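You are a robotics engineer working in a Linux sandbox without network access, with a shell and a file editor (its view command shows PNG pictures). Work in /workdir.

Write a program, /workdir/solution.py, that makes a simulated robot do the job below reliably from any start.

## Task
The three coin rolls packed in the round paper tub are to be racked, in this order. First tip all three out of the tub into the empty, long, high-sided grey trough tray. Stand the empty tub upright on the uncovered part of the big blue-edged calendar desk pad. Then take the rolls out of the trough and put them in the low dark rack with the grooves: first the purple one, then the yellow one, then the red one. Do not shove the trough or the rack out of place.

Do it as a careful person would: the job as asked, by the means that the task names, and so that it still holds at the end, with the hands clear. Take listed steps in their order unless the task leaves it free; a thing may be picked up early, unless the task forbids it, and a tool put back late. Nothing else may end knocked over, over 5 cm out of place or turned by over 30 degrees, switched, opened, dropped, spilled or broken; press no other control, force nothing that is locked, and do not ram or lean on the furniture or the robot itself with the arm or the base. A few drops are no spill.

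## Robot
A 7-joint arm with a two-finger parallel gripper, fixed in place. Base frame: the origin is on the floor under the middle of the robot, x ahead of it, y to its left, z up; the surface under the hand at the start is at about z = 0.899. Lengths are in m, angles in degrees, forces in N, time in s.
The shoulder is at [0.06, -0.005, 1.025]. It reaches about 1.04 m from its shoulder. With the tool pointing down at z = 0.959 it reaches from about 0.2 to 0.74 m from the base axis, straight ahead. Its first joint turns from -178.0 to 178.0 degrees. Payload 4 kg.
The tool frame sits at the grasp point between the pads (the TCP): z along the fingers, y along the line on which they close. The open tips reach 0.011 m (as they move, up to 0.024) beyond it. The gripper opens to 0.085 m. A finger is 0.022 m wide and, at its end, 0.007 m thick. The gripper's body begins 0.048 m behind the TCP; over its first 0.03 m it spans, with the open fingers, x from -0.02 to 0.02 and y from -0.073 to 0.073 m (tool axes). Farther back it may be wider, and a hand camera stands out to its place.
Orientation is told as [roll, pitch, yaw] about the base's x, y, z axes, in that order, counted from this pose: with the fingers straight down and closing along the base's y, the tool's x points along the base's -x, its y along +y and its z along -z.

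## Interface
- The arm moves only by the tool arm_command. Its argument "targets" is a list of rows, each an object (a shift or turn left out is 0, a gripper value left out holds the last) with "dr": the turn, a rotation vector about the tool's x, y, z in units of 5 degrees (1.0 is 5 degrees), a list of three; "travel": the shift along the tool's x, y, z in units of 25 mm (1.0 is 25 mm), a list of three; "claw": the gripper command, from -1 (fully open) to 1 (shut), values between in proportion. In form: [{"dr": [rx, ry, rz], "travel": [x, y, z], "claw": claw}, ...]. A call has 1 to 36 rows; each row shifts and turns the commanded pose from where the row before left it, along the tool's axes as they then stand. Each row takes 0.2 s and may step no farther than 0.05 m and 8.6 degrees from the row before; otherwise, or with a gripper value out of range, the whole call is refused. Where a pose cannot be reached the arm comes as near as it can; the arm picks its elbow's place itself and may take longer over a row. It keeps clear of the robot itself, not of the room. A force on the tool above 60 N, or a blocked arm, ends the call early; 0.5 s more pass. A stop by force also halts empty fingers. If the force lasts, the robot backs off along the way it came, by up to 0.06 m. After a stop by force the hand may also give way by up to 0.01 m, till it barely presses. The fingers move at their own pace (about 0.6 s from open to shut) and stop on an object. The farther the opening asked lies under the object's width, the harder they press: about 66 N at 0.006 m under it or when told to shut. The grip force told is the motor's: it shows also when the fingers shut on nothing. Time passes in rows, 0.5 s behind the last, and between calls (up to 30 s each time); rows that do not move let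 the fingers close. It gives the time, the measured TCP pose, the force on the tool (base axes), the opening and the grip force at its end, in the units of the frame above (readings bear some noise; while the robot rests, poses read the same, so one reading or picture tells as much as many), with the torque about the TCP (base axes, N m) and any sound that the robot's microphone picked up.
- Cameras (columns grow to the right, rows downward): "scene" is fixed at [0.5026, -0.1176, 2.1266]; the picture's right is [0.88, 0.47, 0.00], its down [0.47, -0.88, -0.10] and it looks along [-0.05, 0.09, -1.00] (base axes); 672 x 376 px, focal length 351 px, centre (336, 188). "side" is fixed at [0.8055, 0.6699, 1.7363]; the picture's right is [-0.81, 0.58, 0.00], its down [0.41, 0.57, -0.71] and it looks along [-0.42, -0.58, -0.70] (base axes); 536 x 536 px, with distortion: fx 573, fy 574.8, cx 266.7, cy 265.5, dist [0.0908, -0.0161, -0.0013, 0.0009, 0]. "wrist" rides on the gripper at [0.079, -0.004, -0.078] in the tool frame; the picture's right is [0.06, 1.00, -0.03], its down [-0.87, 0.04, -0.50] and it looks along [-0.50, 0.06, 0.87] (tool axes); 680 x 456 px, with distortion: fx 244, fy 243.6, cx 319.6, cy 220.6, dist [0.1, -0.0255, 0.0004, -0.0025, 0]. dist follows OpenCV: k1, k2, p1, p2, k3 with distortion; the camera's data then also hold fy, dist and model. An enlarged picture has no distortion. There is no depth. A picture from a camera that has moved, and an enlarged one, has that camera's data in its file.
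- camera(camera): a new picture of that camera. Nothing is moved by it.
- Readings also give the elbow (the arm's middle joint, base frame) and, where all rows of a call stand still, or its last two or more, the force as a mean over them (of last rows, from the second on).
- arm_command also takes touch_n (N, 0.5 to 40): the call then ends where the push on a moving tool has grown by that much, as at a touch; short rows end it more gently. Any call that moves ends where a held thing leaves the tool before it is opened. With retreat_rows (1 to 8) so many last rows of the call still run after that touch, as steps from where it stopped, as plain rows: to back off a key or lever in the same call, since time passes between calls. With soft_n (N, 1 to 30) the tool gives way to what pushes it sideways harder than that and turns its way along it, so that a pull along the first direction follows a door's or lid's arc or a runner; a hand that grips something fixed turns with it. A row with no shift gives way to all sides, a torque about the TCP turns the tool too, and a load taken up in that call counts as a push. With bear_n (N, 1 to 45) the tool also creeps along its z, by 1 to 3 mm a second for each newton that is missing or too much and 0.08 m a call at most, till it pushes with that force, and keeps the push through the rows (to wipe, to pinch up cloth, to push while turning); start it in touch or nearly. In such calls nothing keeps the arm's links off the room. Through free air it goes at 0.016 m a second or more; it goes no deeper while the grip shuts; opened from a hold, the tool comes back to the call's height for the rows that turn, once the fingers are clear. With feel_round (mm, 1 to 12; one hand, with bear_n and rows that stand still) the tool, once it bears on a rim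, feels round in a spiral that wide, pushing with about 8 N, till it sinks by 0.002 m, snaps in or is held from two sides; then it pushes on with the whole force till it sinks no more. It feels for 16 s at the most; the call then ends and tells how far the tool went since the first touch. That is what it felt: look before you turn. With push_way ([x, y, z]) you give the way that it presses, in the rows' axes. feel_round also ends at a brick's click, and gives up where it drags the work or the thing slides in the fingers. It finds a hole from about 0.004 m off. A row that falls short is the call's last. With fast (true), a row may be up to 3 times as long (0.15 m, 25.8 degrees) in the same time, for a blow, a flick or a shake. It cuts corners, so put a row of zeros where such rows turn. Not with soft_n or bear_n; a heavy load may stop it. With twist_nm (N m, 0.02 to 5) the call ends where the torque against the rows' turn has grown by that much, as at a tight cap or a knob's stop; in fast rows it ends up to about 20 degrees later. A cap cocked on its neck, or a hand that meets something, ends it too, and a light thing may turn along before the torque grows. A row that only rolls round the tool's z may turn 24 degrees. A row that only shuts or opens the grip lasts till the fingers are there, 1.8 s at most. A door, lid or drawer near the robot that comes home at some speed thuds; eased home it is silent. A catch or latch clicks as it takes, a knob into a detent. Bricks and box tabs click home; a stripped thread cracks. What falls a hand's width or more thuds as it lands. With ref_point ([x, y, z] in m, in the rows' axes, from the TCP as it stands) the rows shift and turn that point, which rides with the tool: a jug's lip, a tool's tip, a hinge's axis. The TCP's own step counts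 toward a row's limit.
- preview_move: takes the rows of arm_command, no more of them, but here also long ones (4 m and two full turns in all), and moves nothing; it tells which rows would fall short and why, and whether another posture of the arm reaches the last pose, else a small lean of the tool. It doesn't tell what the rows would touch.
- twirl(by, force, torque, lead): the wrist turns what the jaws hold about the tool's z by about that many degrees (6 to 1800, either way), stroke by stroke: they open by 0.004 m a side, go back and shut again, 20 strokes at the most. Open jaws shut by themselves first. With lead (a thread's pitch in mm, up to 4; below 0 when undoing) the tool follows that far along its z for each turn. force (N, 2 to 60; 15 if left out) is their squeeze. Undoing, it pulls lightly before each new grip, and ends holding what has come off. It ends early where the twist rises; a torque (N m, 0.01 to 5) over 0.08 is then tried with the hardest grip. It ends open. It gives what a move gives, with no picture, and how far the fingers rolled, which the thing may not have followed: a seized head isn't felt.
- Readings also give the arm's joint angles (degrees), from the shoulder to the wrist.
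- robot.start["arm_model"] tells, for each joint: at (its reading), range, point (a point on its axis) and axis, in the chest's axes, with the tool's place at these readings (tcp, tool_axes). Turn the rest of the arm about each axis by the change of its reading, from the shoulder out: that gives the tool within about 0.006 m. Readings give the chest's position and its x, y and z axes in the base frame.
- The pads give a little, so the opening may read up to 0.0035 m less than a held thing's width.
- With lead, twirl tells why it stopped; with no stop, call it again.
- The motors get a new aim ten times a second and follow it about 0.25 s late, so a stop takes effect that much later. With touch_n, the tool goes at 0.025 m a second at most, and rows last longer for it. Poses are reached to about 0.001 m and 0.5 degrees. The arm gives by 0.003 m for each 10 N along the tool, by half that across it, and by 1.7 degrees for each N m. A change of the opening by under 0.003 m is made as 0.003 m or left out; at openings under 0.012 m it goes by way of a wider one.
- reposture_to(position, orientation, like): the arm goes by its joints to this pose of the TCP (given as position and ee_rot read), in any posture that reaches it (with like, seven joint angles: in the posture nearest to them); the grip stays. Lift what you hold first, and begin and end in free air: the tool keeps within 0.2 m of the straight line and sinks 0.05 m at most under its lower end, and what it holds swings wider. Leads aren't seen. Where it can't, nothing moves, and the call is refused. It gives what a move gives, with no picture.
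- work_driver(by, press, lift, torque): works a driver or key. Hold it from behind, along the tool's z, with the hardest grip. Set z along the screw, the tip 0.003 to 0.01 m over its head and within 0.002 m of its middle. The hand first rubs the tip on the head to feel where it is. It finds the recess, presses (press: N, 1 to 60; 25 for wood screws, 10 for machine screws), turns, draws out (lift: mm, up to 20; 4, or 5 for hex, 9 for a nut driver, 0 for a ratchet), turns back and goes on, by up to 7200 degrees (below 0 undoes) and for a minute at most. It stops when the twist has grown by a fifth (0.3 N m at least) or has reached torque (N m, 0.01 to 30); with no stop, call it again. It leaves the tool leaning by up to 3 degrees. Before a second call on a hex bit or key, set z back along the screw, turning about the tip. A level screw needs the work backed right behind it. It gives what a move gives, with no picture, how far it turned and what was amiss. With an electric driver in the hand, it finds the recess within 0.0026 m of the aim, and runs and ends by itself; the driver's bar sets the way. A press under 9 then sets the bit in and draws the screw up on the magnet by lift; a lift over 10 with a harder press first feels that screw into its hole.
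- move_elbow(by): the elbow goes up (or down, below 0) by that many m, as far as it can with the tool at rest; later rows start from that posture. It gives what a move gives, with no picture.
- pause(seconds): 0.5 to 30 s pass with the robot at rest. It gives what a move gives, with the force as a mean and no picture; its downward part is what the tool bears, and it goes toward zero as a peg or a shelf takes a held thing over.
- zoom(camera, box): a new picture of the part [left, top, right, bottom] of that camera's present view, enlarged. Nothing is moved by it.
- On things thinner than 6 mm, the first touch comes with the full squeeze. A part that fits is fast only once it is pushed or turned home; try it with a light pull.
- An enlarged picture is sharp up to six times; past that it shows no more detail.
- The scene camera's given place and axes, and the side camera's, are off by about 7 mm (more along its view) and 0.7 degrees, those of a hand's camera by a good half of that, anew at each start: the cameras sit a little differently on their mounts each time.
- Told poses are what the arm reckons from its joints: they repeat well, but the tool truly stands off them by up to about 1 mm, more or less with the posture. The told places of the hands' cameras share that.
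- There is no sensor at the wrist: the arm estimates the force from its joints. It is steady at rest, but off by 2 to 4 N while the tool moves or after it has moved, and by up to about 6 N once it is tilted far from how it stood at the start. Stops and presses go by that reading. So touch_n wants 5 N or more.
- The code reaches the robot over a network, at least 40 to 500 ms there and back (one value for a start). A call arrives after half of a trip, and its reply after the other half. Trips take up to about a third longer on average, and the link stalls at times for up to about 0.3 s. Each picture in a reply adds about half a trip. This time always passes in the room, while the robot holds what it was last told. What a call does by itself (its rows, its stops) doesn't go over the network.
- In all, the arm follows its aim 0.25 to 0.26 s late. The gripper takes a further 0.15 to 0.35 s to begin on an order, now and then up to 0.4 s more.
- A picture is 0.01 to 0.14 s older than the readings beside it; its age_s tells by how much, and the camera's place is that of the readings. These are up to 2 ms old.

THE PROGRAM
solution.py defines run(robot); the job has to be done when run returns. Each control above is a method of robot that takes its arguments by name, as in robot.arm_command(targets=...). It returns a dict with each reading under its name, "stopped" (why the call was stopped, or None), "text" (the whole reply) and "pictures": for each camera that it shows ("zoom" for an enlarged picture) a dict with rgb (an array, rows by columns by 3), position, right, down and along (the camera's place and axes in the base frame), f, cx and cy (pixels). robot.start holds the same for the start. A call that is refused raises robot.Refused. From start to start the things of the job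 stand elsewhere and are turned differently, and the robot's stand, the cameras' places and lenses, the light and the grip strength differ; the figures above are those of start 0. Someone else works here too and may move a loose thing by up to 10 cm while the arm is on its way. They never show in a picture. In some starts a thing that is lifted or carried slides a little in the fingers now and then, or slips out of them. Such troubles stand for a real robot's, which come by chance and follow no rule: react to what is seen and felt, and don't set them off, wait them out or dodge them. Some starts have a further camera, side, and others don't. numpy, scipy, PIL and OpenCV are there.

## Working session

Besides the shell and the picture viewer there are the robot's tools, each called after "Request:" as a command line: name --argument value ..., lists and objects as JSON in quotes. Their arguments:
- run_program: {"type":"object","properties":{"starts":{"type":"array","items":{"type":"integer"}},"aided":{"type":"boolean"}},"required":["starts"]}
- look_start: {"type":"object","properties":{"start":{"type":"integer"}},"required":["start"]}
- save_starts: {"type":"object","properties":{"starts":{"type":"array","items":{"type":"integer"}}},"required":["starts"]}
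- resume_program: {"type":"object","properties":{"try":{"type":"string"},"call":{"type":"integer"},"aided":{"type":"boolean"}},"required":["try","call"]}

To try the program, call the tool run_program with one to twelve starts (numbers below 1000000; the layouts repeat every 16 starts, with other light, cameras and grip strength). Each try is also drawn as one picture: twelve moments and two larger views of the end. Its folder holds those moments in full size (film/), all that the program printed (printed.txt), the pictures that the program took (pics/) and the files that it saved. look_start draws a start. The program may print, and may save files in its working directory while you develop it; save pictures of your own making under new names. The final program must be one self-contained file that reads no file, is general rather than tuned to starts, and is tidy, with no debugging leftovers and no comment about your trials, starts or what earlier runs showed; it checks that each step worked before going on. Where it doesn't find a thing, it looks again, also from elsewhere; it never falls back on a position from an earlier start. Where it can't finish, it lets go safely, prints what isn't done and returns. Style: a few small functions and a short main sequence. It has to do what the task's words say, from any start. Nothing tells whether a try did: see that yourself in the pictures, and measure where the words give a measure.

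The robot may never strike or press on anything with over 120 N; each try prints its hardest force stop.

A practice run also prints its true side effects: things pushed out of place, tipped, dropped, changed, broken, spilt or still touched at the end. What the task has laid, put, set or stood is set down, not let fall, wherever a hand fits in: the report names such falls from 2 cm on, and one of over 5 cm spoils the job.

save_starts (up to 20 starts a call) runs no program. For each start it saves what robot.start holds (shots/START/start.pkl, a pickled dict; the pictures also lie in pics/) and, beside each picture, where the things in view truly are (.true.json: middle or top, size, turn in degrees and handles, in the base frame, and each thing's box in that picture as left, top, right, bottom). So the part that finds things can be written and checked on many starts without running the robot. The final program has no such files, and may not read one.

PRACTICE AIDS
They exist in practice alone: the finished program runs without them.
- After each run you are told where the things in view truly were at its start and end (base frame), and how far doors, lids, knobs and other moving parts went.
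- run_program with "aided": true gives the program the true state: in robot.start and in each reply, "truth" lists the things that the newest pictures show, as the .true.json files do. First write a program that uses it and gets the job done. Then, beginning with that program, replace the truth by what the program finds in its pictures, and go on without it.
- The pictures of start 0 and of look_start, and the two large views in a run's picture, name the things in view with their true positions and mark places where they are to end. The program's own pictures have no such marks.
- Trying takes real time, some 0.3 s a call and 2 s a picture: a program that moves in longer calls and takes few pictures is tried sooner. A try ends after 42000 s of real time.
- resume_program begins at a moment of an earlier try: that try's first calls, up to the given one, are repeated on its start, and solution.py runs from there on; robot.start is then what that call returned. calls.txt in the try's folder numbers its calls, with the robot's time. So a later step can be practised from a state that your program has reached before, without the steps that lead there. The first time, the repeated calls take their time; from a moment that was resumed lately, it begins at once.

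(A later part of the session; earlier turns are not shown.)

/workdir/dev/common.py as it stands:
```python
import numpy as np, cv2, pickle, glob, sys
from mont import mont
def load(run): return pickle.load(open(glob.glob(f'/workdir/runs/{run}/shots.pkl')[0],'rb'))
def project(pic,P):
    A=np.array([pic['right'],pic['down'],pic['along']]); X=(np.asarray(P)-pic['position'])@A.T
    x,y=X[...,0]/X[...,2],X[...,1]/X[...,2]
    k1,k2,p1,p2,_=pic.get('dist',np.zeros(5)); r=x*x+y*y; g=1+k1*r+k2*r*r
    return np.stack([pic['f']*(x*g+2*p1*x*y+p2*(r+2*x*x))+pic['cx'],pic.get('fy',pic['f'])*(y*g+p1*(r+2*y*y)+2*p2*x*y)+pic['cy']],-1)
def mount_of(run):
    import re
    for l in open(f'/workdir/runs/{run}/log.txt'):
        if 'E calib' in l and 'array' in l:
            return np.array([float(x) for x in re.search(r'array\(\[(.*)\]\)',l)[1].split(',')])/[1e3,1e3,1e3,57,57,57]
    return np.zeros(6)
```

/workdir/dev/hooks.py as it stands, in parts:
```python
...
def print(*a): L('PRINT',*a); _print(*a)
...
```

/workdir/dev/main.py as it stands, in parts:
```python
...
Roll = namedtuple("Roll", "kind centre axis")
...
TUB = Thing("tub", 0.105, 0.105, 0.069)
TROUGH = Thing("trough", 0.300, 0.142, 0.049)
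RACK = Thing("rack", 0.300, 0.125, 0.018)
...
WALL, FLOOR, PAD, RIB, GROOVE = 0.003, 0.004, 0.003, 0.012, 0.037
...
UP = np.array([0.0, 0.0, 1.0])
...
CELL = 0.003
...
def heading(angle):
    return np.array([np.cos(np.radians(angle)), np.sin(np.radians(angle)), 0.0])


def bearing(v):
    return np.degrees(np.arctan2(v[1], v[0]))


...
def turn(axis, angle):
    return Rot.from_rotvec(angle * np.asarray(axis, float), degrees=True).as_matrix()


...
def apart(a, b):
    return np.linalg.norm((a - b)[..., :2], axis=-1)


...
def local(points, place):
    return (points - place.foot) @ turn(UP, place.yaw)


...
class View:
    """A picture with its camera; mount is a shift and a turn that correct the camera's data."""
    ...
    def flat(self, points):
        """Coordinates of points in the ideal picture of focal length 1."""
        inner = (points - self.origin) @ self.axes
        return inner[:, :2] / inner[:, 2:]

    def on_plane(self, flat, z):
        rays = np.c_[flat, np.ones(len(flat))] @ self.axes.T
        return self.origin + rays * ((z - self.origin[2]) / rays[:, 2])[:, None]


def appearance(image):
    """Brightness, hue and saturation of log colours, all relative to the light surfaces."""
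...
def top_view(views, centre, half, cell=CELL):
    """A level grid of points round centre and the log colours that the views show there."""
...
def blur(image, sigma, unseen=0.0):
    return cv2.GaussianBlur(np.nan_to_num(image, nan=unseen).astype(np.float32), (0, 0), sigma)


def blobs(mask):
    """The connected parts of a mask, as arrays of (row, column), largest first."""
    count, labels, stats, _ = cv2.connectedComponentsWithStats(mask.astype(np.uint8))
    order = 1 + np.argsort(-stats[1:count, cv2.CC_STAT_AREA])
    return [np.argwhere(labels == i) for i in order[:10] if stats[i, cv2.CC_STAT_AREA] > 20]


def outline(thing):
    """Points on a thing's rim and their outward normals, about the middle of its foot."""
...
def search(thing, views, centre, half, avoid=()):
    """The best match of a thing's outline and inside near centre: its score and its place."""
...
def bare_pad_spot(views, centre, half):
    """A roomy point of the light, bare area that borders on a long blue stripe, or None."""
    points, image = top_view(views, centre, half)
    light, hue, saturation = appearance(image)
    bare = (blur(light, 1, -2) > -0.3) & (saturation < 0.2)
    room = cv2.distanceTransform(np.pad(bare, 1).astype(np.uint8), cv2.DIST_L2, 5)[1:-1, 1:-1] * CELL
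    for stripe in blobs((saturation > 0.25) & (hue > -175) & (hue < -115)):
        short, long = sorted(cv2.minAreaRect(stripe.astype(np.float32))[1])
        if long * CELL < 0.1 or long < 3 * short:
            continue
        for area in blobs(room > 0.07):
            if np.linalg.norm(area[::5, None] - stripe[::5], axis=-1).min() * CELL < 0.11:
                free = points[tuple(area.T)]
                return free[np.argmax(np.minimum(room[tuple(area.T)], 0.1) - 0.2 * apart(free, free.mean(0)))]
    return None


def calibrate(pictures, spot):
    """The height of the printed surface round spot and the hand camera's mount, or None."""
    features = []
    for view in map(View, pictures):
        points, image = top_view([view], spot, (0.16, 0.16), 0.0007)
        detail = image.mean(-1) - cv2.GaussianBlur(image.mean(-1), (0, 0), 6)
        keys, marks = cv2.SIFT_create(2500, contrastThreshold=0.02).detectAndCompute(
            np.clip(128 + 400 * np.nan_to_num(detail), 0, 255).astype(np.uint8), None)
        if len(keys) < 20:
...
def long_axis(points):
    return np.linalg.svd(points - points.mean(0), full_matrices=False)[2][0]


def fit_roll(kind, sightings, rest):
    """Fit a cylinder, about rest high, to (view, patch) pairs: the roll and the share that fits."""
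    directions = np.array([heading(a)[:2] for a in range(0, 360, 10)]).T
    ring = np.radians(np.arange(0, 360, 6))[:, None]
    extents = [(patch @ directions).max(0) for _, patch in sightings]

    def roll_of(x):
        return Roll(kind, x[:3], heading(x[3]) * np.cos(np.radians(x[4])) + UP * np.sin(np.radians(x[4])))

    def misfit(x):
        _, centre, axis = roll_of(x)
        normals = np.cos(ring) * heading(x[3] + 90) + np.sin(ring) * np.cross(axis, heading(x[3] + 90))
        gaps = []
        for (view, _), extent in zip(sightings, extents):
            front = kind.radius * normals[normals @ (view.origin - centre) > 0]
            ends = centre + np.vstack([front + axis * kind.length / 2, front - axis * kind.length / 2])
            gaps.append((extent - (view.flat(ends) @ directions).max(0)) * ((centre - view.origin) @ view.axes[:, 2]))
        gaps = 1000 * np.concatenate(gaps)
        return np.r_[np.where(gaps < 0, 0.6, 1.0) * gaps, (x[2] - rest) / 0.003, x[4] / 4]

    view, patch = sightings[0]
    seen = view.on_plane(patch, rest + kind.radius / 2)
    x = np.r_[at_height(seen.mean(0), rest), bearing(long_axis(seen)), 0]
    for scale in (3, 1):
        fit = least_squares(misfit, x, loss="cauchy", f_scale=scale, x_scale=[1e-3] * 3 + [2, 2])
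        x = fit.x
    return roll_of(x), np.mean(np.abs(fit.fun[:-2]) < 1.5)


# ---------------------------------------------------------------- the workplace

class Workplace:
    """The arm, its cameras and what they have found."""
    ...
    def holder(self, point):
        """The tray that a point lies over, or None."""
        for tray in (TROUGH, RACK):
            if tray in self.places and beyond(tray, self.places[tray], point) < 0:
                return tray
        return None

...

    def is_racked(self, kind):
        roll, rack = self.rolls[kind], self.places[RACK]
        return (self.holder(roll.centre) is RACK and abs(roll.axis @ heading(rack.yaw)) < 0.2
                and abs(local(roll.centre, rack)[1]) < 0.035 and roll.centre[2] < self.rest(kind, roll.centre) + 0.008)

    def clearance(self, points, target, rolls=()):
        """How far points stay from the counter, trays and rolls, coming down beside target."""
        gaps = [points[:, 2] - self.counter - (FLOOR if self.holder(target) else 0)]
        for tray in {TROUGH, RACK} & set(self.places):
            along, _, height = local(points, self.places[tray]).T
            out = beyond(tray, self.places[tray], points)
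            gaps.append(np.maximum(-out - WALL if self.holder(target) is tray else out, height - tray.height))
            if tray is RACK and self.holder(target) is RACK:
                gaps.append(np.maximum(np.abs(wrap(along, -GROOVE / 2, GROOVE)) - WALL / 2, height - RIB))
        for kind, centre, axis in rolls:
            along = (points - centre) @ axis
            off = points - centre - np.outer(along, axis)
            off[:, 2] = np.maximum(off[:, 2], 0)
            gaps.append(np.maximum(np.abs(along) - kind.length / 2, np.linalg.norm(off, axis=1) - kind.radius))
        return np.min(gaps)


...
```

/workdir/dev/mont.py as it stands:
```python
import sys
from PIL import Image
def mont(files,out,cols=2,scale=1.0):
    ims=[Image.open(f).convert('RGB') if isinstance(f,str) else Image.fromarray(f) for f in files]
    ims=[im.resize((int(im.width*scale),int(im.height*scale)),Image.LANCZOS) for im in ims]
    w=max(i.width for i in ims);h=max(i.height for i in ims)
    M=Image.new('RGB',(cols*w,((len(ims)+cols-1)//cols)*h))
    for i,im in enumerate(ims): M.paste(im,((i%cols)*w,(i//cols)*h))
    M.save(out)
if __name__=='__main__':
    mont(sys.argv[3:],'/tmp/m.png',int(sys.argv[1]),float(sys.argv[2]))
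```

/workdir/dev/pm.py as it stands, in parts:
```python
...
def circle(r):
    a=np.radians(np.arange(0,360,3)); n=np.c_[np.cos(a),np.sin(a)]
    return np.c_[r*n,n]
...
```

Request:
run_program --starts '[34,42,46,33]' --aided true

```text
start 34: the program ran to its end; ended at 211 s after 111 calls; force stops 0; side effects: none; picture: runs/019_start34/film.png
truly, at the start (base frame, m): paper tub middle [0.537, 0.134, 0.925], turned -85.0 degrees; narrow tray middle [0.483, -0.114, 0.914], turned 5.0 degrees; desk pad top [0.545, 0.324, 0.893], turned -89.0 degrees; two euro coin roll middle [0.551, 0.135, 0.907], turned 95.0 degrees; coin roll tray middle [0.496, -0.624, 0.899], turned 108.0 degrees; one euro coin roll middle [0.523, 0.132, 0.906], turned 95.0 degrees; five cent coin roll middle [0.535, 0.133, 0.925], turned -85.0 degrees
truly, at the end (base frame, m): paper tub middle [0.56, 0.332, 0.928], turned -105.0 degrees; narrow tray middle [0.483, -0.114, 0.914], turned 5.0 degrees; desk pad top [0.545, 0.324, 0.893], turned -89.0 degrees; two euro coin roll middle [0.469, -0.538, 0.907], turned 18.0 degrees; coin roll tray middle [0.496, -0.624, 0.899], turned 108.0 degrees; one euro coin roll middle [0.48, -0.574, 0.906], turned 18.0 degrees; five cent coin roll middle [0.491, -0.608, 0.905], turned -161.0 degrees; receipt pad middle [0.667, -0.597, 0.893], turned -71.0 degrees; desk bell middle [0.67, -0.75, 0.915], turned -89.0 degrees; ink pad middle [0.799, -0.759, 0.898], turned -89.0 degrees; rubber stamp middle [0.814, -0.644, 0.929], turned -81.0 degrees; ten euro banknote middle [0.686, -0.334, 0.895], its own corners [[0.624, -0.37, 0.894], [0.75, -0.365, 0.894], [0.748, -0.298, 0.894], [0.621, -0.303, 0.894]], 100%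 lying open; plus key middle [0.653, -0.267, 0.909], slid to -0.0 (shut 0.0, open 0.002)
truly, parts that move: pay out key slides from 0 (shut) to 2 (open) mm: -0 at the start, -0 to -0 on the way, -0 at the end; plus five key slides from 0 (shut) to 2 (open) mm: -0 at the start, -0 to -0 on the way, -0 at the end; ok key slides from 0 (shut) to 2 (open) mm: -0 at the start, -0 to -0 on the way, -0 at the end; plus ten key slides from 0 (shut) to 2 (open) mm: -0 at the start, -0 to -0 on the way, -0 at the end; zero key slides from 0 (shut) to 2 (open) mm: -0 at the start, -0 to -0 on the way, -0 at the end; comma key slides from 0 (shut) to 2 (open) mm: -0 at the start, -0 to -0 on the way, -0 at the end; equals key slides from 0 (shut) to 2 (open) mm: -0 at the start, -0 to -0 on the way, -0 at the end; one key slides from 0 (shut) to 2 (open) mm: -0 at the start, -0 to -0 on the way, -0 at the end

start 42: the program ran to its end; ended at 250 s after 86 calls; force stops 0; side effects: none; picture: runs/019_start42/film.png
truly, at the start (base frame, m): paper tub middle [0.452, 0.166, 0.943], turned -73.0 degrees; narrow tray middle [0.393, -0.018, 0.933], turned 100.0 degrees; desk pad top [0.446, 0.344, 0.912], turned -85.0 degrees; two euro coin roll middle [0.465, 0.17, 0.925], turned 107.0 degrees; coin roll tray middle [0.486, -0.384, 0.918], turned -81.0 degrees; one euro coin roll middle [0.438, 0.161, 0.924], turned 107.0 degrees; five cent coin roll middle [0.45, 0.165, 0.943], turned -73.0 degrees; pay out key middle [0.599, 0.123, 0.942], slid to -0.0 (shut 0.0, open 0.002); ok key middle [0.604, 0.071, 0.942], slid to -0.0 (shut 0.0, open 0.002); plus five key middle [0.637, 0.127, 0.942], slid to -0.0 (shut 0.0, open 0.002); plus ten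 key middle [0.642, 0.075, 0.942], slid to -0.0 (shut 0.0, open 0.002); player card middle [0.598, -0.046, 0.956], turned -85.0 degrees
truly, at the end (base frame, m): paper tub middle [0.494, 0.341, 0.946], turned -105.0 degrees; narrow tray middle [0.393, -0.02, 0.933], turned 100.0 degrees; desk pad top [0.446, 0.344, 0.912], turned -85.0 degrees; two euro coin roll middle [0.487, -0.364, 0.926], turned 9.0 degrees; coin roll tray middle [0.486, -0.384, 0.918], turned -81.0 degrees; one euro coin roll middle [0.493, -0.4, 0.925], turned 10.0 degrees; five cent coin roll middle [0.48, -0.331, 0.924], turned -171.0 degrees; ten euro banknote middle [0.642, -0.3, 0.913], its own corners [[0.583, -0.34, 0.913], [0.709, -0.325, 0.913], [0.701, -0.259, 0.913], [0.575, -0.274, 0.913]], 100% lying open; plus key middle [0.615, -0.232, 0.928], slid to -0.0 (shut 0.0, open 0.002); equals key middle [0.612, -0.205, 0.928], slid to -0.0 (shut 0.0, open 0.002); minus key middle [0.641, -0.229, 0.928], slid to -0.0 (shut 0.0, open 0.002); comma key middle [0.609, -0.177, 0.928], slid to -0.0 (shut 0.0, open 0.002); three key middle [0.638, -0.202, 0.928], slid to -0.0 (shut 0.0, open 0.002); times key middle [0.667, -0.226, 0.928], slid to -0.0 (shut 0.0, open 0.002); two key middle [0.635, -0.174, 0.928], slid to -0.0 (shut 0.0, open 0.002); zero key middle [0.605, -0.149, 0.928], slid to -0.0 (shut 0.0, open 0.002)
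truly, parts that move: pay out key slides from 0 (shut) to 2 (open) mm: -0 at the start, -0 to -0 on the way, -0 at the end; ok key slides from 0 (shut) to 2 (open) mm: -0 at the start, -0 to -0 on the way, -0 at the end; plus five key slides from 0 (shut) to 2 (open) mm: -0 at the start, -0 to -0 on the way, -0 at the end; plus ten key slides from 0 (shut) to 2 (open) mm: -0 at the start, -0 to -0 on the way, -0 at the end; zero key slides from 0 (shut) to 2 (open) mm: -0 at the start, -0 to -0 on the way, -0 at the end; comma key slides from 0 (shut) to 2 (open) mm: -0 at the start, -0 to -0 on the way, -0 at the end; one key slides from 0 (shut) to 2 (open) mm: -0 at the start, -0 to -0 on the way, -0 at the end; equals key slides from 0 (shut) to 2 (open) mm: -0 at the start, -0 to -0 on the way, -0 at the end

start 46: the program ran to its end; ended at 365 s after 144 calls; force stops 0; side effects: none; picture: runs/019_start46/film.png
truly, at the start (base frame, m): paper tub middle [0.499, 0.083, 0.934], turned -85.0 degrees; narrow tray middle [0.394, -0.066, 0.924], turned 65.0 degrees; desk pad top [0.506, 0.265, 0.902], turned -96.0 degrees; two euro coin roll middle [0.513, 0.084, 0.916], turned 95.0 degrees; coin roll tray middle [0.321, -0.401, 0.908], turned 91.0 degrees; one euro coin roll middle [0.486, 0.082, 0.915], turned 95.0 degrees; five cent coin roll middle [0.497, 0.082, 0.934], turned -85.0 degrees; mug middle [0.43, 0.538, 0.944], turned 123.0 degrees; tally sheet middle [0.4, 0.548, 0.903], its own corners [[0.354, 0.626, 0.903], [0.341, 0.478, 0.903], [0.446, 0.47, 0.903], [0.458, 0.617, 0.903]], 100% lying open; desk pad middle [0.564, 0.435, 0.901], turned -96.0 degrees
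truly, at the end (base frame, m): paper tub middle [0.528, 0.26, 0.937], turned -115.0 degrees; narrow tray middle [0.394, -0.067, 0.924], turned 65.0 degrees; desk pad top [0.506, 0.265, 0.902], turned -96.0 degrees; two euro coin roll middle [0.321, -0.384, 0.917], turned 1.0 degrees; coin roll tray middle [0.321, -0.402, 0.908], turned 91.0 degrees; one euro coin roll middle [0.32, -0.418, 0.916], turned 1.0 degrees; five cent coin roll middle [0.319, -0.343, 0.915], turned -178.0 degrees; plus key middle [0.549, -0.335, 0.919], slid to -0.0 (shut 0.0, open 0.002); equals key middle [0.552, -0.307, 0.919], slid to -0.0 (shut 0.0, open 0.002); comma key middle [0.555, -0.279, 0.919], slid to -0.0 (shut 0.0, open 0.002); ten euro banknote middle [0.574, -0.405, 0.904], its own corners [[0.508, -0.433, 0.904], [0.635, -0.443, 0.904], [0.64, -0.376, 0.904], [0.513, -0.367, 0.904]], 100% lying open; minus key middle [0.575, -0.337, 0.919], slid to -0.0 (shut 0.0, open 0.002); three key middle [0.578, -0.31, 0.919], slid to -0.0 (shut 0.0, open 0.002); zero key middle [0.557, -0.251, 0.919], slid to -0.0 (shut 0.0, open 0.002); receipt pad middle [0.501, -0.631, 0.902], turned -117.0 degrees; two key middle [0.58, -0.282, 0.919], slid to -0.0 (shut 0.0, open 0.002)
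truly, parts that move: pay out key slides from 0 (shut) to 2 (open) mm: -0 at the start, -0 to -0 on the way, -0 at the end; plus five key slides from 0 (shut) to 2 (open) mm: -0 at the start, -0 to -0 on the way, -0 at the end; ok key slides from 0 (shut) to 2 (open) mm: -0 at the start, -0 to -0 on the way, -0 at the end; plus ten key slides from 0 (shut) to 2 (open) mm: -0 at the start, -0 to -0 on the way, -0 at the end; zero key slides from 0 (shut) to 2 (open) mm: -0 at the start, -0 to -0 on the way, -0 at the end; comma key slides from 0 (shut) to 2 (open) mm: -0 at the start, -0 to -0 on the way, -0 at the end; one key slides from 0 (shut) to 2 (open) mm: -0 at the start, -0 to -0 on the way, -0 at the end; equals key slides from 0 (shut) to 2 (open) mm: -0 at the start, -0 to -0 on the way, -0 at the end

start 33: the program ran to its end; ended at 21 s after 10 calls; force stops 0; side effects: none; picture: runs/019_start33/film.png
truly, at the start (base frame, m): paper tub middle [0.531, 0.15, 0.933], turned -77.0 degrees; narrow tray middle [0.468, -0.068, 0.922], turned -7.0 degrees; desk pad top [0.536, 0.336, 0.901], turned -94.0 degrees; two euro coin roll middle [0.546, 0.153, 0.915], turned 103.0 degrees; coin roll tray middle [0.393, -0.59, 0.907], turned 98.0 degrees; one euro coin roll middle [0.516, 0.147, 0.914], turned 103.0 degrees; five cent coin roll middle [0.529, 0.15, 0.932], turned -77.0 degrees; player card middle [0.601, -0.083, 0.946], turned -88.0 degrees; player card middle [0.637, -0.082, 0.946], turned -88.0 degrees; ok key middle [0.646, 0.041, 0.931], slid to -0.0 (shut 0.0, open 0.002); zero key middle [0.599, -0.179, 0.917], slid to -0.0 (shut 0.0, open 0.002); player card middle [0.673, -0.081, 0.946], turned -88.0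 degrees; pay out key middle [0.65, 0.092, 0.931], slid to -0.0 (shut 0.0, open 0.002); comma key middle [0.597, -0.206, 0.917], slid to -0.0 (shut 0.0, open 0.002); one key middle [0.625, -0.181, 0.917], slid to -0.0 (shut 0.0, open 0.002); plus ten key middle [0.683, 0.038, 0.931], slid to -0.0 (shut 0.0, open 0.002)
truly, at the end (base frame, m): paper tub middle [0.531, 0.15, 0.933], turned -77.0 degrees; narrow tray middle [0.468, -0.068, 0.922], turned -7.0 degrees; desk pad top [0.536, 0.336, 0.901], turned -94.0 degrees; two euro coin roll middle [0.546, 0.153, 0.915], turned 103.0 degrees; coin roll tray middle [0.393, -0.59, 0.907], turned 98.0 degrees; one euro coin roll middle [0.516, 0.147, 0.914], turned 103.0 degrees; five cent coin roll middle [0.529, 0.15, 0.932], turned -77.0 degrees; plus key middle [0.593, -0.262, 0.917], slid to -0.0 (shut 0.0, open 0.002); equals key middle [0.595, -0.234, 0.917], slid to -0.0 (shut 0.0, open 0.002); comma key middle [0.597, -0.206, 0.917], slid to -0.0 (shut 0.0, open 0.002); minus key middle [0.619, -0.264, 0.917], slid to -0.0 (shut 0.0, open 0.002); ten euro banknote middle [0.619, -0.332, 0.903], its own corners [[0.554, -0.362, 0.902], [0.681, -0.368, 0.902], [0.685, -0.301, 0.902], [0.558, -0.295, 0.902]], 100% lying open; three key middle [0.621, -0.236, 0.917], slid to -0.0 (shut 0.0, open 0.002); zero key middle [0.599, -0.179, 0.917], slid to -0.0 (shut 0.0, open 0.002); two key middle [0.623, -0.208, 0.917], slid to -0.0 (shut 0.0, open 0.002); times key middle [0.645, -0.266, 0.917], slid to -0.0 (shut 0.0, open 0.002)
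truly, parts that move: ok key slides from 0 (shut) to 2 (open) mm: -0 at the start, -0 to -0 on the way, -0 at the end; zero key slides from 0 (shut) to 2 (open) mm: -0 at the start, -0 to -0 on the way, -0 at the end; pay out key slides from 0 (shut) to 2 (open) mm: -0 at the start, -0 to -0 on the way, -0 at the end; comma key slides from 0 (shut) to 2 (open) mm: -0 at the start, -0 to -0 on the way, -0 at the end; one key slides from 0 (shut) to 2 (open) mm: -0 at the start, -0 to -0 on the way, -0 at the end; plus ten key slides from 0 (shut) to 2 (open) mm: -0 at the start, -0 to -0 on the way, -0 at the end; plus five key slides from 0 (shut) to 2 (open) mm: -0 at the start, -0 to -0 on the way, -0 at the end; equals key slides from 0 (shut) to 2 (open) mm: -0 at the start, -0 to -0 on the way, -0 at the end
Not done: the desk pad was not found
```

```bash
cd /workdir; python dev/sm.py 019; grep -h "tub in hand" runs/019_start{34,42,46}/log.txt | cut -c1-100; cat runs/019_start33/log.txt | cut -c1-200
```

```text
== 019_start33
 19.4 PRINT Not done: the desk pad was not found
 19.4 real 22 refused 0 previews 0 {}
== 019_start34
 22.2 E calib ((-0.3), ([-4.7, -0.1, -1.7, -0.1,  0.3, -0.8]))
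104.9 E grasps purple 158 (side, open 14, held, ([ 0., 0., 18.]), lean 0, wrist 4) in trough [(p, [4, -21, 16], 74), (y, [-77, -2, 15], 78), (r, [-131, 9, 13], 89)]
137.2 E grasps yellow 550 (end, open 14, held, ([ 0. , 0. , 13.1]), lean 0, wrist -72) 
176.8 E grasps red 136 (end, open 14, held, ([ 0. , 0. , 13.8]), lean 1, wrist -55) 
210.3 real 246 refused 10 previews 12 {'trough': (1.3, 0.94), 'tub': (0.5, 1.0), 'rack': (0.9, 1.0), 'roll1': (2.8, 1.0), 'roll2': (1.1, 0.83)}
== 019_start42
 23.3 E calib ((-1.3), ([ 0.2, -0.8,  6.1, -0.4, -0.1, -0.4]))
116.0 E grasps purple 232 (end, open 14, held, ([ 0. , 0. , 13.8]), lean 0, wrist 93) in trough [(p, [6, 53, 16], 180), (y, [-2, -37, 16], 0), (r, [-10, -61, 13], 179)]
164.2 E grasps yellow 232 (end, open 14, held, ([-3. , 0. , 13.1]), lean 0, wrist 108) 
212.7 E grasps red 40 (end, open 14, held, ([-6. , 0. , 13.8]), lean 1, wrist 112) 
249.6 real 272 refused 0 previews 0 {'trough': (2.5, 0.96), 'tub': (1.8, 1.0), 'rack': (0.6, 1.0), 'roll1': (2.6, 1.0), 'roll2': (1.6, 0.79)}
== 019_start46
 24.0 E calib ((-0.8), ([2.1, 1.3, 1.9, 0.3, 0.4, 0.5]))
 87.2     moved tub [0.523, 0.263, 0.937] -> [0.528, 0.26, 0.937] yaw -115.0 tilt 0
 97.9 E grasps purple 360 (end, open 14, held, ([-3. , 0. , 13.8]), lean 1, wrist -111) in trough [(p, [1, -46, 16], 179), (y, [-1, 35, 21], 179), (r, [-1, 58, 15], 179)]
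122.7   #46 arm_co 5 [0.4116, -0.0243, 0.984] w 0.0 F [0.0, -1.7, -0.6] STOP stopped in row 5: the held thing left the tool; the commanded pose is now the measured one
281.5 E grasps yellow 312 (end, open 14, held, ([ 3. , 0. , 13.1]), lean 8, wrist -98) 
324.8 E grasps red 100 (end, open 14, held, ([ 6. , 0. , 13.8]), lean 1, wrist -95) 
364.6 real 375 refused 0 previews 0 {'trough': (3.1, 0.86), 'tub': (1.5, 1.0), 'rack': (1.3, 0.99), 'roll1': (7.0, 1.0), 'roll2': (4.2, 0.76)}
 52.0     tub in hand [22.  45.4 36.8] tilt 0 foot 0
 54.0     tub in hand [21.7 44.9 36.7] tilt 0 foot 80
 58.3     tub in hand [21.4 45.8 36.8] tilt 0 foot 80
 62.9     tub in hand [21.4 45.3 36.7] tilt 80 foot 16
 68.4     tub in hand [21.7 45.7 37.2] tilt 113 foot 39
 73.0     tub in hand [20.6 46.4 37.2] tilt 2 foot 79
 77.1     tub in hand [20.5 45.8 36.8] tilt 3 foot 27
 79.4     tub in hand [20.2 46.6 36.3] tilt 3 foot 2
 64.3     tub in hand [22.3 45.6 36. ] tilt 0 foot -1
 66.3     tub in hand [22.1 46.2 36.7] tilt 0 foot 80
 70.7     tub in hand [22.1 45.5 35.9] tilt 1 foot 80
 75.3     tub in hand [22.4 45.1 36.2] tilt 81 foot 45
 80.8     tub in hand [21.7 46.5 36.4] tilt 114 foot 27
 85.3     tub in hand [17.8 46.6 40.5] tilt 7 foot 73
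 88.9     tub in hand [18.6 47.3 40.5] tilt 7 foot 18
 91.0     tub in hand [18.3 46.8 40.3] tilt 7 foot 0
 49.7     tub in hand [22.4 46.  36. ] tilt 0 foot 0
 51.8     tub in hand [20.9 46.2 38.1] tilt 3 foot 76
 57.4     tub in hand [21.2 45.  38. ] tilt 2 foot 77
 62.0     tub in hand [20.7 45.8 37.7] tilt 79 foot 42
 67.7     tub in hand [20.1 46.  38. ] tilt 112 foot 26
 72.4     tub in hand [20.1 45.7 37. ] tilt 4 foot 78
 76.8     tub in hand [16.4 46.4 41.3] tilt 10 foot 16
 78.8     tub in hand [17.  47.  40.8] tilt 9 foot 0
  0.0   #1 picture 0 scene
  0.0 E spot False [0.536, 0.336, 0.901]
  9.1   #2 repost 0 [0.326, 0.3267, 1.1443] q [50, 6, -1, 84, 0, 79, -1] w 0.0851 F [-1.4, 1.6, 0.2] 
  9.1   #3 picture 1 wrist
 12.7   #4 repost 0 [0.4655, 0.1144, 1.144] q [10, 6, -7, 83, 1, 79, -1] w 0.0851 F [-0.5, 2.6, -1.4] 
 12.7   #5 picture 2 wrist
 16.1   #6 repost 0 [0.4581, -0.1382, 1.1443] q [-27, 6, -9, 83, 2, 79, -2] w 0.0851 F [-0.1, 0.3, 1.3] 
 16.1   #7 picture 3 wrist
 19.4   #8 repost 0 [0.3062, -0.342, 1.1444] q [-61, 6, -8, 83, 1, 78, -2] w 0.0851 F [0.5, 1.2, 1.3] 
 19.4   #9 picture 4 wrist
 19.4 E spot False [0.536, 0.336, 0.901]
 19.4   #10 picture 5 scene
 19.4 E spot False [0.536, 0.336, 0.901]
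 19.4 PRINT Not done: the desk pad was not found
 19.4 END tub [0.531, 0.15, 0.933] -77.0 0
 19.4 END trough [0.468, -0.068, 0.922] -7.0 0
 19.4 END rack [0.393, -0.59, 0.907] 98.0 0
 19.4 END purple [0.546, 0.153, 0.915] 103.0 0
 19.4 END yellow [0.516, 0.147, 0.914] 103.0 1
 19.4 END red [0.529, 0.15, 0.932] -77.0 2
 19.4 real 22
```

```bash
cd /workdir; awk '$1>=97 && $1<=282' runs/019_start46/log.txt | grep -v -E "arm_co|repost|preview" | cut -c1-190; cd dev; python -c "
from common import *
S=load('019_start33')
mont([S[i]['pic']['rgb'] for i in (0,1)],'/tmp/m.png',2,1.0)
"
```

```text
 97.9   #37 picture 12 wrist
 97.9 E search trough 1.17 err [0.6 7.1] 1.0
 97.9 E refine trough 0.86 err [-1.3  0.7] 0.5
 97.9 E roll purple 1 1.00 err [-0.6  0.1 -3.1] -0.5 pitch 1
 97.9 E roll yellow 1 1.00 err [-1.4  0.4  4.3] -0.3 pitch 0
 97.9 E roll red 1 1.00 err [-0.7 -0.2 -1.2] -0.1 pitch -1
 97.9 E grasps purple 360 ('end', 'open 14', 'held', array([-3. ,  0. , 13.8]), 'lean 1', 'wrist -111') in trough [('p', [1, -46, 16], 179), ('y', [-1, 35, 21], 179), ('r', [-1, 58, 15], 179
112.7   #40 picture 13 wrist
112.7 E roll purple 2 1.00 err [-1.1  0.2 -2.3] -0.4 pitch 1
112.7 E roll yellow 2 0.99 err [-1.9  0.   2.4] -0.2 pitch 0
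112.7 E roll red 2 1.00 err [-0.9 -0.3 -1.6] -0.4 pitch 1
112.7 E grasps purple 382 ('end', 'open 14', 'held', array([ 0. ,  0. , 13.8]), 'lean 1', 'wrist -111') in trough [('p', [1, -46, 17], 179), ('y', [0, 36, 19], 179), ('r', [-1, 58, 14], 179)
137.6   #50 picture 14 wrist
137.6 E search trough 1.18 err [-1.3  3.7] 1.0
137.6 E refine trough 0.90 err [-1.7  0.7] 0.5
137.6 E roll purple 1 1.00 err [ 0.1 -0.4 -3.1] -0.2 pitch 1
137.6 E roll yellow 1 1.00 err [-1.4  0.4  4.5] -0.0 pitch -1
137.6 E roll red 1 1.00 err [-0.7 -0.3 -1.3] 0.1 pitch -1
137.6 E grasps purple 351 ('end', 'open 14', 'held', array([-3. ,  0. , 13.8]), 'lean 1', 'wrist -111') in trough [('p', [0, -46, 16], 179), ('y', [-1, 35, 21], 179), ('r', [-1, 58, 15], 180
152.2   #53 picture 15 wrist
152.2 E roll purple 2 1.00 err [-0.1 -0.4 -2.4] -0.2 pitch 1
152.2 E roll yellow 2 0.97 err [-1.8 -0.1  2.5] -0.2 pitch 0
152.2 E roll red 2 1.00 err [-0.8 -0.7 -2.2] -0.1 pitch 0
152.2 E grasps purple 364 ('end', 'open 14', 'held', array([-3. ,  0. , 13.8]), 'lean 1', 'wrist -111') in trough [('p', [0, -46, 16], 179), ('y', [-1, 36, 19], 179), ('r', [-1, 58, 14], 179
178.6   #65 picture 16 wrist
178.6 E search rack 1.41 err [0.6 0.3] 1.0
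178.6 E refine rack 0.99 err [-0.5  0.3] 0.3
178.6 E roll purple 1 1.00 err [-0.1 -0.3  6.3] -0.3 pitch 1
178.6 E grasps purple 704 ('end', 'open 14', 'held', array([ 0. ,  0. , 13.8]), 'lean 1', 'wrist -34') in trough [('p', [-67, 318, 25], 25), ('y', [-1, 36, 19], 179), ('r', [-1, 58, 14], 179
188.5   #68 picture 17 wrist
188.5 E roll purple 2 0.79 err [-0.2 -0.9  4. ] -0.3 pitch 0
188.5 E grasps purple 690 ('end', 'open 14', 'held', array([ 0. ,  0. , 13.8]), 'lean 0', 'wrist -34') in trough [('p', [-67, 319, 23], 25), ('y', [-1, 36, 19], 179), ('r', [-1, 58, 14], 179
212.3   #80 picture 18 wrist
212.3 E search rack 1.43 err [-0.5  0.3] 1.0
212.3 E refine rack 0.99 err [-0.9  0.3] 0.5
212.3 E roll purple 1 1.00 err [-0.5 -0.1  7. ] -0.7 pitch 0
212.3 E grasps purple 704 ('end', 'open 14', 'held', array([ 0. ,  0. , 13.8]), 'lean 0', 'wrist -33') in trough [('p', [-65, 318, 26], 26), ('y', [-1, 36, 19], 179), ('r', [-1, 58, 14], 179
222.1   #83 picture 19 wrist
222.1 E roll purple 2 0.81 err [-0.6 -0.8  4. ] -0.8 pitch 0
222.1 E grasps purple 698 ('end', 'open 14', 'held', array([ 0. ,  0. , 13.8]), 'lean 0', 'wrist -33') in trough [('p', [-65, 318, 23], 26), ('y', [-1, 36, 19], 179), ('r', [-1, 58, 14], 179
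245.7   #95 picture 20 wrist
245.7 E search rack 1.44 err [-0.9 -2.7] 1.0
245.7 E refine rack 1.00 err [-0.9 -0.1] 0.3
245.7 E roll purple 1 1.00 err [-1.1 -1.2  6.8] 0.2 pitch 0
245.7 E grasps purple 704 ('end', 'open 14', 'held', array([ 0. ,  0. , 13.8]), 'lean 0', 'wrist -33') in trough [('p', [-65, 317, 26], 26), ('y', [-1, 36, 19], 179), ('r', [-1, 58, 14], 179
254.9   #98 picture 21 wrist
254.9 E roll purple 2 0.82 err [-1.  -1.8  4.2] 0.5 pitch 1
254.9 E grasps purple 704 ('end', 'open 14', 'held', array([ 0. ,  0. , 13.8]), 'lean 1', 'wrist -33') in trough [('p', [-65, 318, 23], 26), ('y', [-1, 36, 19], 179), ('r', [-1, 58, 14], 179
278.1   #110 picture 22 wrist
278.1 E search rack 1.43 err [-0.9 -0.1] 1.0
278.1 E refine rack 0.99 err [-0.9 -0.1] 0.3
278.1 E roll purple 1 1.00 err [-1.  -0.8  5.8] 0.1 pitch 1
281.5   #112 picture 23 wrist
281.5 E search trough 1.25 err [1.3 6.7] 1.0
281.5 E refine trough 0.89 err [-1.3  0.3] 0.3
281.5 E roll yellow 1 1.00 err [-1.5  0.4  4. ] -0.0 pitch -1
281.5 E roll red 1 1.00 err [-1.  -0.4 -1.1] -0.7 pitch 0
281.5 E grasps yellow 312 ('end', 'open 14', 'held', array([ 3. ,  0. , 13.1]), 'lean 8', 'wrist -98') in trough [('p', [-67, 319, 25], 26), ('y', [0, 35, 21], 180), ('r', [0, 58, 15], 179)]
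```

View /tmp/m.png

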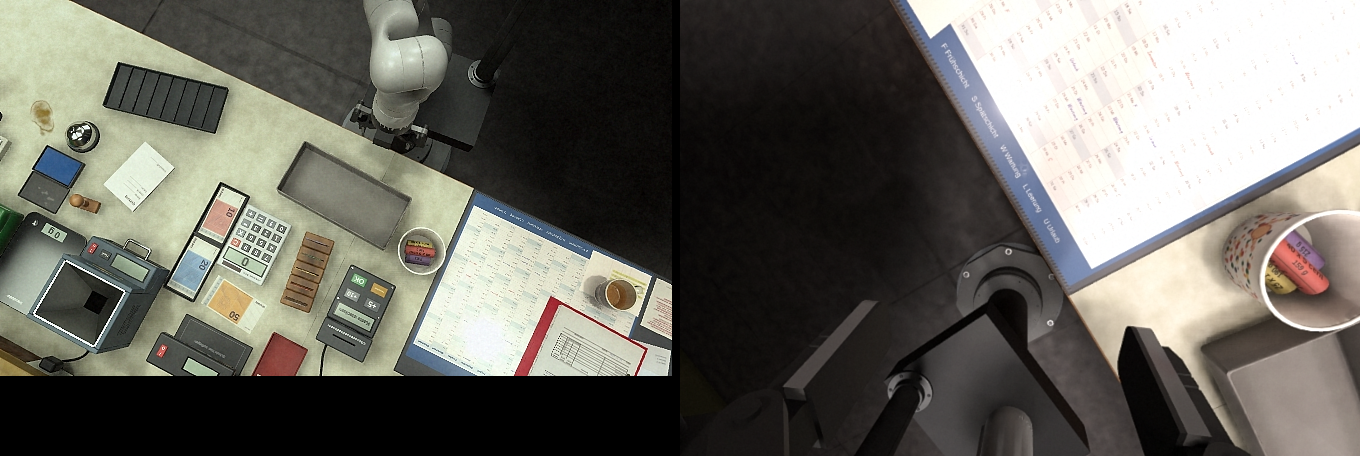

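```bash
cd /workdir/dev; cat > t10.py <<'EOF'
from main import *
from common import *
S=load('019_start33')
for idx,hand in (((0,),False),((1,2,3,4),True)):
    views=[View(S[i]['pic'],on_hand=hand) for i in idx]
    points,image=top_view(views,np.array([0.45,0,0.9]),(0.4,0.85))
    light,hue,sat=appearance(image)
    bare=(blur(light,1,-2)>-0.3)&(sat<0.2); blue=(sat>0.25)&(hue>-175)&(hue<-115)
    for st in blobs(blue): print(len(st),np.round(np.array(sorted(cv2.minAreaRect(st.astype(np.float32))[1]))*CELL,3),points[tuple(st.T)].mean(0).round(2),np.median(hue[tuple(st.T)]).round(),np.median(sat[tuple(st.T)]).round(2))
    rgb=np.clip(np.exp(np.nan_to_num(image))-12,0,255).astype(np.uint8)
    m=np.dstack([bare*255,bare*255,blue*255]).astype(np.uint8)
    globals().setdefault('ims',[]).extend([rgb,m])
mont(ims,'/tmp/m.png',2,1.2)
EOF
python t10.py
```

```text
1374 [0.191 0.5  ] [0.37 0.39 0.9 ] -141.0 0.41
784 [0.068 0.106] [ 0.66 -0.77  0.9 ] -147.0 0.66
549 [0.137 0.233] [0.74 0.26 0.9 ] -140.0 0.34
442 [0.06  0.073] [ 0.78 -0.35  0.9 ] -143.0 0.27
37 [0.006 0.048] [0.51 0.68 0.9 ] -138.0 0.33
1143 [0.254 0.498] [0.39 0.36 0.9 ] -139.0 0.34
```

View /tmp/m.png

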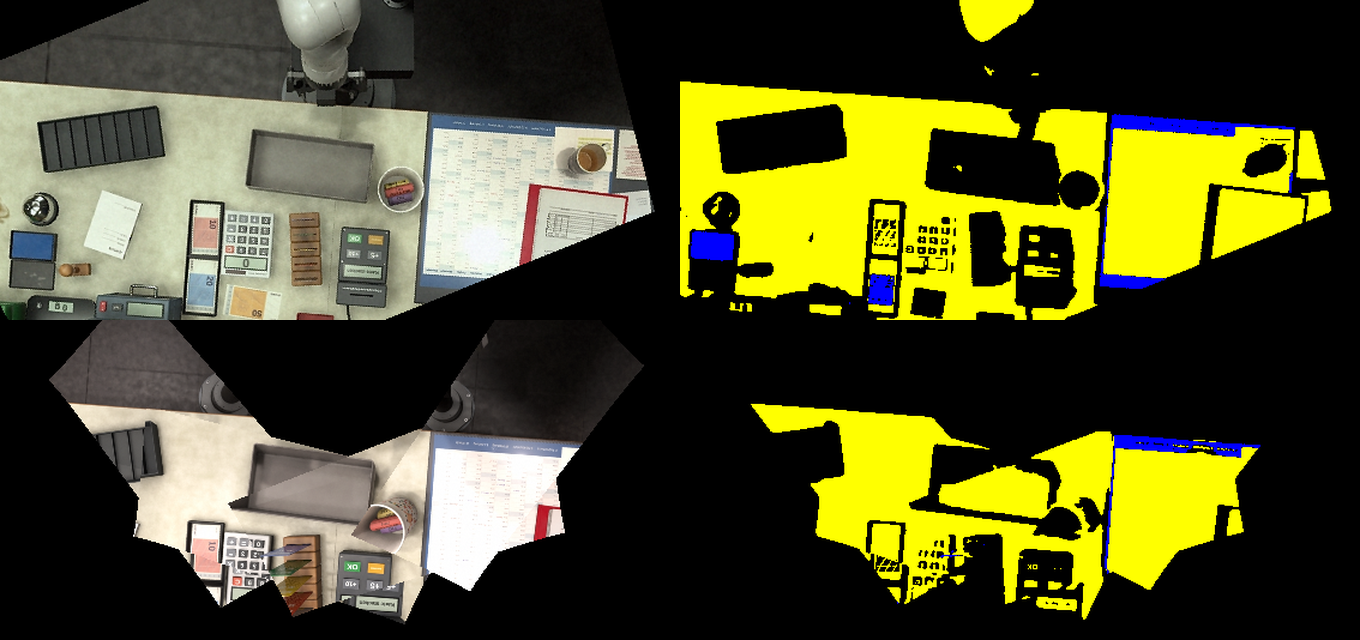

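Request:
save_starts --starts '[100,101,102,103,104,105,106,107,108,109,110,111,112,113,114,115,116,117,118,119]'

```text
shots/100: start.pkl, pics/000_scene.true.json, pics/000_wrist.true.json, pics/000_side.true.json
shots/101: start.pkl, pics/000_scene.true.json, pics/000_wrist.true.json, pics/000_side.true.json
shots/102: start.pkl, pics/000_scene.true.json, pics/000_wrist.true.json, pics/000_side.true.json
shots/103: start.pkl, pics/000_scene.true.json, pics/000_wrist.true.json, pics/000_side.true.json
shots/104: start.pkl, pics/000_scene.true.json, pics/000_wrist.true.json, pics/000_side.true.json
shots/105: start.pkl, pics/000_scene.true.json, pics/000_wrist.true.json, pics/000_side.true.json
shots/106: start.pkl, pics/000_scene.true.json, pics/000_wrist.true.json, pics/000_side.true.json
shots/107: start.pkl, pics/000_scene.true.json, pics/000_wrist.true.json, pics/000_side.true.json
shots/108: start.pkl, pics/000_scene.true.json, pics/000_wrist.true.json, pics/000_side.true.json
shots/109: start.pkl, pics/000_scene.true.json, pics/000_wrist.true.json, pics/000_side.true.json
shots/110: start.pkl, pics/000_scene.true.json, pics/000_wrist.true.json, pics/000_side.true.json
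shots/111: start.pkl, pics/000_scene.true.json, pics/000_wrist.true.json, pics/000_side.true.json
shots/112: start.pkl, pics/000_scene.true.json, pics/000_wrist.true.json, pics/000_side.true.json
shots/113: start.pkl, pics/000_scene.true.json, pics/000_wrist.true.json, pics/000_side.true.json
shots/114: start.pkl, pics/000_scene.true.json, pics/000_wrist.true.json, pics/000_side.true.json
shots/115: start.pkl, pics/000_scene.true.json, pics/000_wrist.true.json, pics/000_side.true.json
shots/116: start.pkl, pics/000_scene.true.json, pics/000_wrist.true.json, pics/000_side.true.json
shots/117: start.pkl, pics/000_scene.true.json, pics/000_wrist.true.json, pics/000_side.true.json
shots/118: start.pkl, pics/000_scene.true.json, pics/000_wrist.true.json, pics/000_side.true.json
shots/119: start.pkl, pics/000_scene.true.json, pics/000_wrist.true.json, pics/000_side.true.json
```

Request:
save_starts --starts '[120,121,122,123,124,125,126,127,128,129,130,131,132,133,134,135,136,137,138,139]'

```text
shots/120: start.pkl, pics/000_scene.true.json, pics/000_wrist.true.json, pics/000_side.true.json
shots/121: start.pkl, pics/000_scene.true.json, pics/000_wrist.true.json, pics/000_side.true.json
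shots/122: start.pkl, pics/000_scene.true.json, pics/000_wrist.true.json, pics/000_side.true.json
shots/123: start.pkl, pics/000_scene.true.json, pics/000_wrist.true.json, pics/000_side.true.json
shots/124: start.pkl, pics/000_scene.true.json, pics/000_wrist.true.json, pics/000_side.true.json
shots/125: start.pkl, pics/000_scene.true.json, pics/000_wrist.true.json, pics/000_side.true.json
shots/126: start.pkl, pics/000_scene.true.json, pics/000_wrist.true.json, pics/000_side.true.json
shots/127: start.pkl, pics/000_scene.true.json, pics/000_wrist.true.json, pics/000_side.true.json
shots/128: start.pkl, pics/000_scene.true.json, pics/000_wrist.true.json, pics/000_side.true.json
shots/129: start.pkl, pics/000_scene.true.json, pics/000_wrist.true.json, pics/000_side.true.json
shots/130: start.pkl, pics/000_scene.true.json, pics/000_wrist.true.json, pics/000_side.true.json
shots/131: start.pkl, pics/000_scene.true.json, pics/000_wrist.true.json, pics/000_side.true.json
shots/132: start.pkl, pics/000_scene.true.json, pics/000_wrist.true.json, pics/000_side.true.json
shots/133: start.pkl, pics/000_scene.true.json, pics/000_wrist.true.json, pics/000_side.true.json
shots/134: start.pkl, pics/000_scene.true.json, pics/000_wrist.true.json, pics/000_side.true.json
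shots/135: start.pkl, pics/000_scene.true.json, pics/000_wrist.true.json, pics/000_side.true.json
shots/136: start.pkl, pics/000_scene.true.json, pics/000_wrist.true.json, pics/000_side.true.json
shots/137: start.pkl, pics/000_scene.true.json, pics/000_wrist.true.json, pics/000_side.true.json
shots/138: start.pkl, pics/000_scene.true.json, pics/000_wrist.true.json, pics/000_side.true.json
shots/139: start.pkl, pics/000_scene.true.json, pics/000_wrist.true.json, pics/000_side.true.json
```

```bash
cd /workdir/dev && python - <<'EOF'
s=open('main.py').read()
def rep(a,b):
    global s
    assert s.count(a)==1,(s.count(a),a)
    s=s.replace(a,b)
a=s.index('    for stripe in blobs((sat'); b=s.index('def calibrate')
s=s[:a]+'''    areas = blobs(room > 0.07)
    for edge in blobs((saturation > 0.25) & (hue > -175) & (hue < -115)):
        gaps = [np.linalg.norm(area - edge.mean(0), axis=1).min() * CELL for area in areas]
        if np.ptp(edge, axis=0).max() * CELL > 0.16 and min(gaps, default=1) < 0.14:
            area = tuple(areas[np.argmin(gaps)].T)
            return points[area][np.argmax(np.minimum(room[area], 0.1) - 0.2 * apart(points[area], points[area].mean(0)))]
    return None


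'''+s[b:]
rep('borders on a long blue stripe','lies within a long blue edge')
a=s.index('def fit_roll'); b=s.index('# ---------------------------------------------------------------- the workplace')
s=s[:a]+'''def fit_roll(kind, sightings, rest):
    """Fit a cylinder to (view, patch) pairs, level at height rest if it can: the roll, the share that fits."""
    directions = np.array([heading(a)[:2] for a in range(0, 360, 10)]).T
    ring = np.radians(np.arange(0, 360, 6))[:, None]
    extents = [(patch @ directions).max(0) for _, patch in sightings]

    def roll_of(x, y, yaw, rise=0.0, pitch=0.0):
        return Roll(kind, np.array([x / 1000, y / 1000, rest + rise / 1000]), turn(heading(yaw - 90), pitch) @ heading(yaw))

    def misfit(numbers):
        _, centre, axis = roll_of(*numbers)
        side = heading(numbers[2] + 90)
        normals, gaps = np.cos(ring) * side + np.sin(ring) * np.cross(axis, side), []
        for (view, _), extent in zip(sightings, extents):
            front = kind.radius * normals[normals @ (view.origin - centre) > 0]
            ends = centre + np.vstack([front + axis * kind.length / 2, front - axis * kind.length / 2])
            gaps.append((extent - (view.flat(ends) @ directions).max(0)) * ((centre - view.origin) @ view.axes[:, 2]))
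        gaps = 1000 * np.concatenate(gaps)
        return np.r_[np.where(gaps < 0, 0.6, 1.0) * gaps, numbers[3:] / 4]

    view, patch = sightings[0]
    seen = view.on_plane(patch, rest + kind.radius / 2)
    level, fits = np.r_[1000 * seen.mean(0)[:2], bearing(long_axis(seen))], []
    for numbers in (level, np.r_[level, 0, 0]):
        for scale in (3, 1):
            fit = least_squares(misfit, numbers, loss="cauchy", f_scale=scale)
            numbers = fit.x
        fits.append((roll_of(*numbers), np.mean(np.abs(fit.fun) < 1.5)))
    return fits[int(fits[1][1] > fits[0][1] + 0.2)]


'''+s[b:]
a=s.index('    def is_racked'); b=s.index('    def clearance')
s=s[:a]+'''    def is_racked(self, kind):
        roll, rack = self.rolls[kind], self.places[RACK]
        along, across, height = local(roll.centre, rack)
        return (self.holder(roll.centre) is RACK and abs(roll.axis @ heading(rack.yaw)) < 0.2 and abs(across) < 0.035
                and abs(along % GROOVE - GROOVE / 2) < 0.011 and height < kind.radius + 0.018)

'''+s[b:]
open('main.py','w').write(s)
EOF
cat > t11.py <<'EOF'
from main import *
import pickle,json,glob,os,sys
np.set_printoptions(precision=0,suppress=True)
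for s in sorted(int(x) for x in os.listdir('/workdir/shots') if x.isdigit()):
    if s<int(sys.argv[1]): continue
    st=pickle.load(open(f'/workdir/shots/{s}/start.pkl','rb'))
    T=json.load(open(glob.glob(f'/workdir/shots/{s}/pics/*scene.true.json')[0])); T=T if isinstance(T,list) else T['things']
    D={t['name']:t for t in T}; pad=[t for t in T if t['name']=='desk pad' and 'top' in t][0]
    v=[View(st['pictures']['scene'],on_hand=False)]; area=np.array([0.45,0,0.9]),(0.4,0.85)
    sp=bare_pad_spot(v,*area); r=search(RACK,v,*area); t=search(TROUGH,v,*area,[r[1].foot]); u=search(TUB,v,*area)
    e=[1000*np.linalg.norm(x[1].foot[:2]-D[n]['centre'][:2]) for x,n in ((r,'coin roll tray'),(t,'narrow tray'),(u,'paper tub'))]
    d=None if sp is None else 1000*(sp[:2]-pad['top'][:2])
    if d is None or abs(d[0])>60 or abs(d[1])>30 or max(e)>35: print(s,d,np.array(e),[round(float(x[0]),2) for x in (r,t,u)])
print('done')
EOF
python t11.py 0
```

```text
2 [ 6. 32.] [25. 20. 14.] [1.9, 1.66, 1.72]
6 [11.  5.] [  9. 491.  11.] [1.81, 1.27, 1.69]
7 [21. 40.] [17. 15. 14.] [1.81, 1.62, 1.69]
10 [18. 36.] [ 8. 12.  8.] [1.85, 1.5, 1.61]
107 [22. 31.] [ 8.  9. 12.] [1.72, 1.33, 1.54]
108 [6. 6.] [ 20. 410.  17.] [1.86, 1.31, 1.65]
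120 [67.  7.] [16. 13. 11.] [1.78, 1.77, 1.75]
123 [19. 34.] [17. 15. 18.] [1.79, 1.7, 1.71]
125 [16. 22.] [273. 378.   7.] [1.3, 1.23, 1.7]
135 [108.  22.] [23.  9. 10.] [1.86, 1.47, 1.66]
done
```

```bash
cd /workdir/dev; cat > t12.py <<'EOF'
from main import *
from common import *
ims=[]
for s in map(int,sys.argv[1:]):
    st=pickle.load(open(f'/workdir/shots/{s}/start.pkl','rb'))
    v=[View(st['pictures']['scene'],on_hand=False)]; area=np.array([0.45,0,0.9]),(0.4,0.85)
    points,image=top_view(v,*area); rgb=np.clip(np.exp(np.nan_to_num(image))-12,0,255).astype(np.uint8)
    sp=bare_pad_spot(v,*area); r=search(RACK,v,*area); t=search(TROUGH,v,*area,[r[1].foot])
    px=lambda p:(int((p[1]-points[0,0,1])/CELL),int((p[0]-points[0,0,0])/CELL))
    cv2.circle(rgb,px(sp),17,(255,0,0),1)
    for th,pl,c in ((RACK,r[1],(255,0,255)),(TROUGH,t[1],(0,255,0))):
        for p in outline(th)[0]@turn(UP,pl.yaw).T+pl.foot: cv2.circle(rgb,px(p),0,c,1)
    ims.append(rgb)
mont(ims,'/tmp/m.png',2,1.15)
EOF
python t12.py 6 108 125 135
```

```text
(no output)
```

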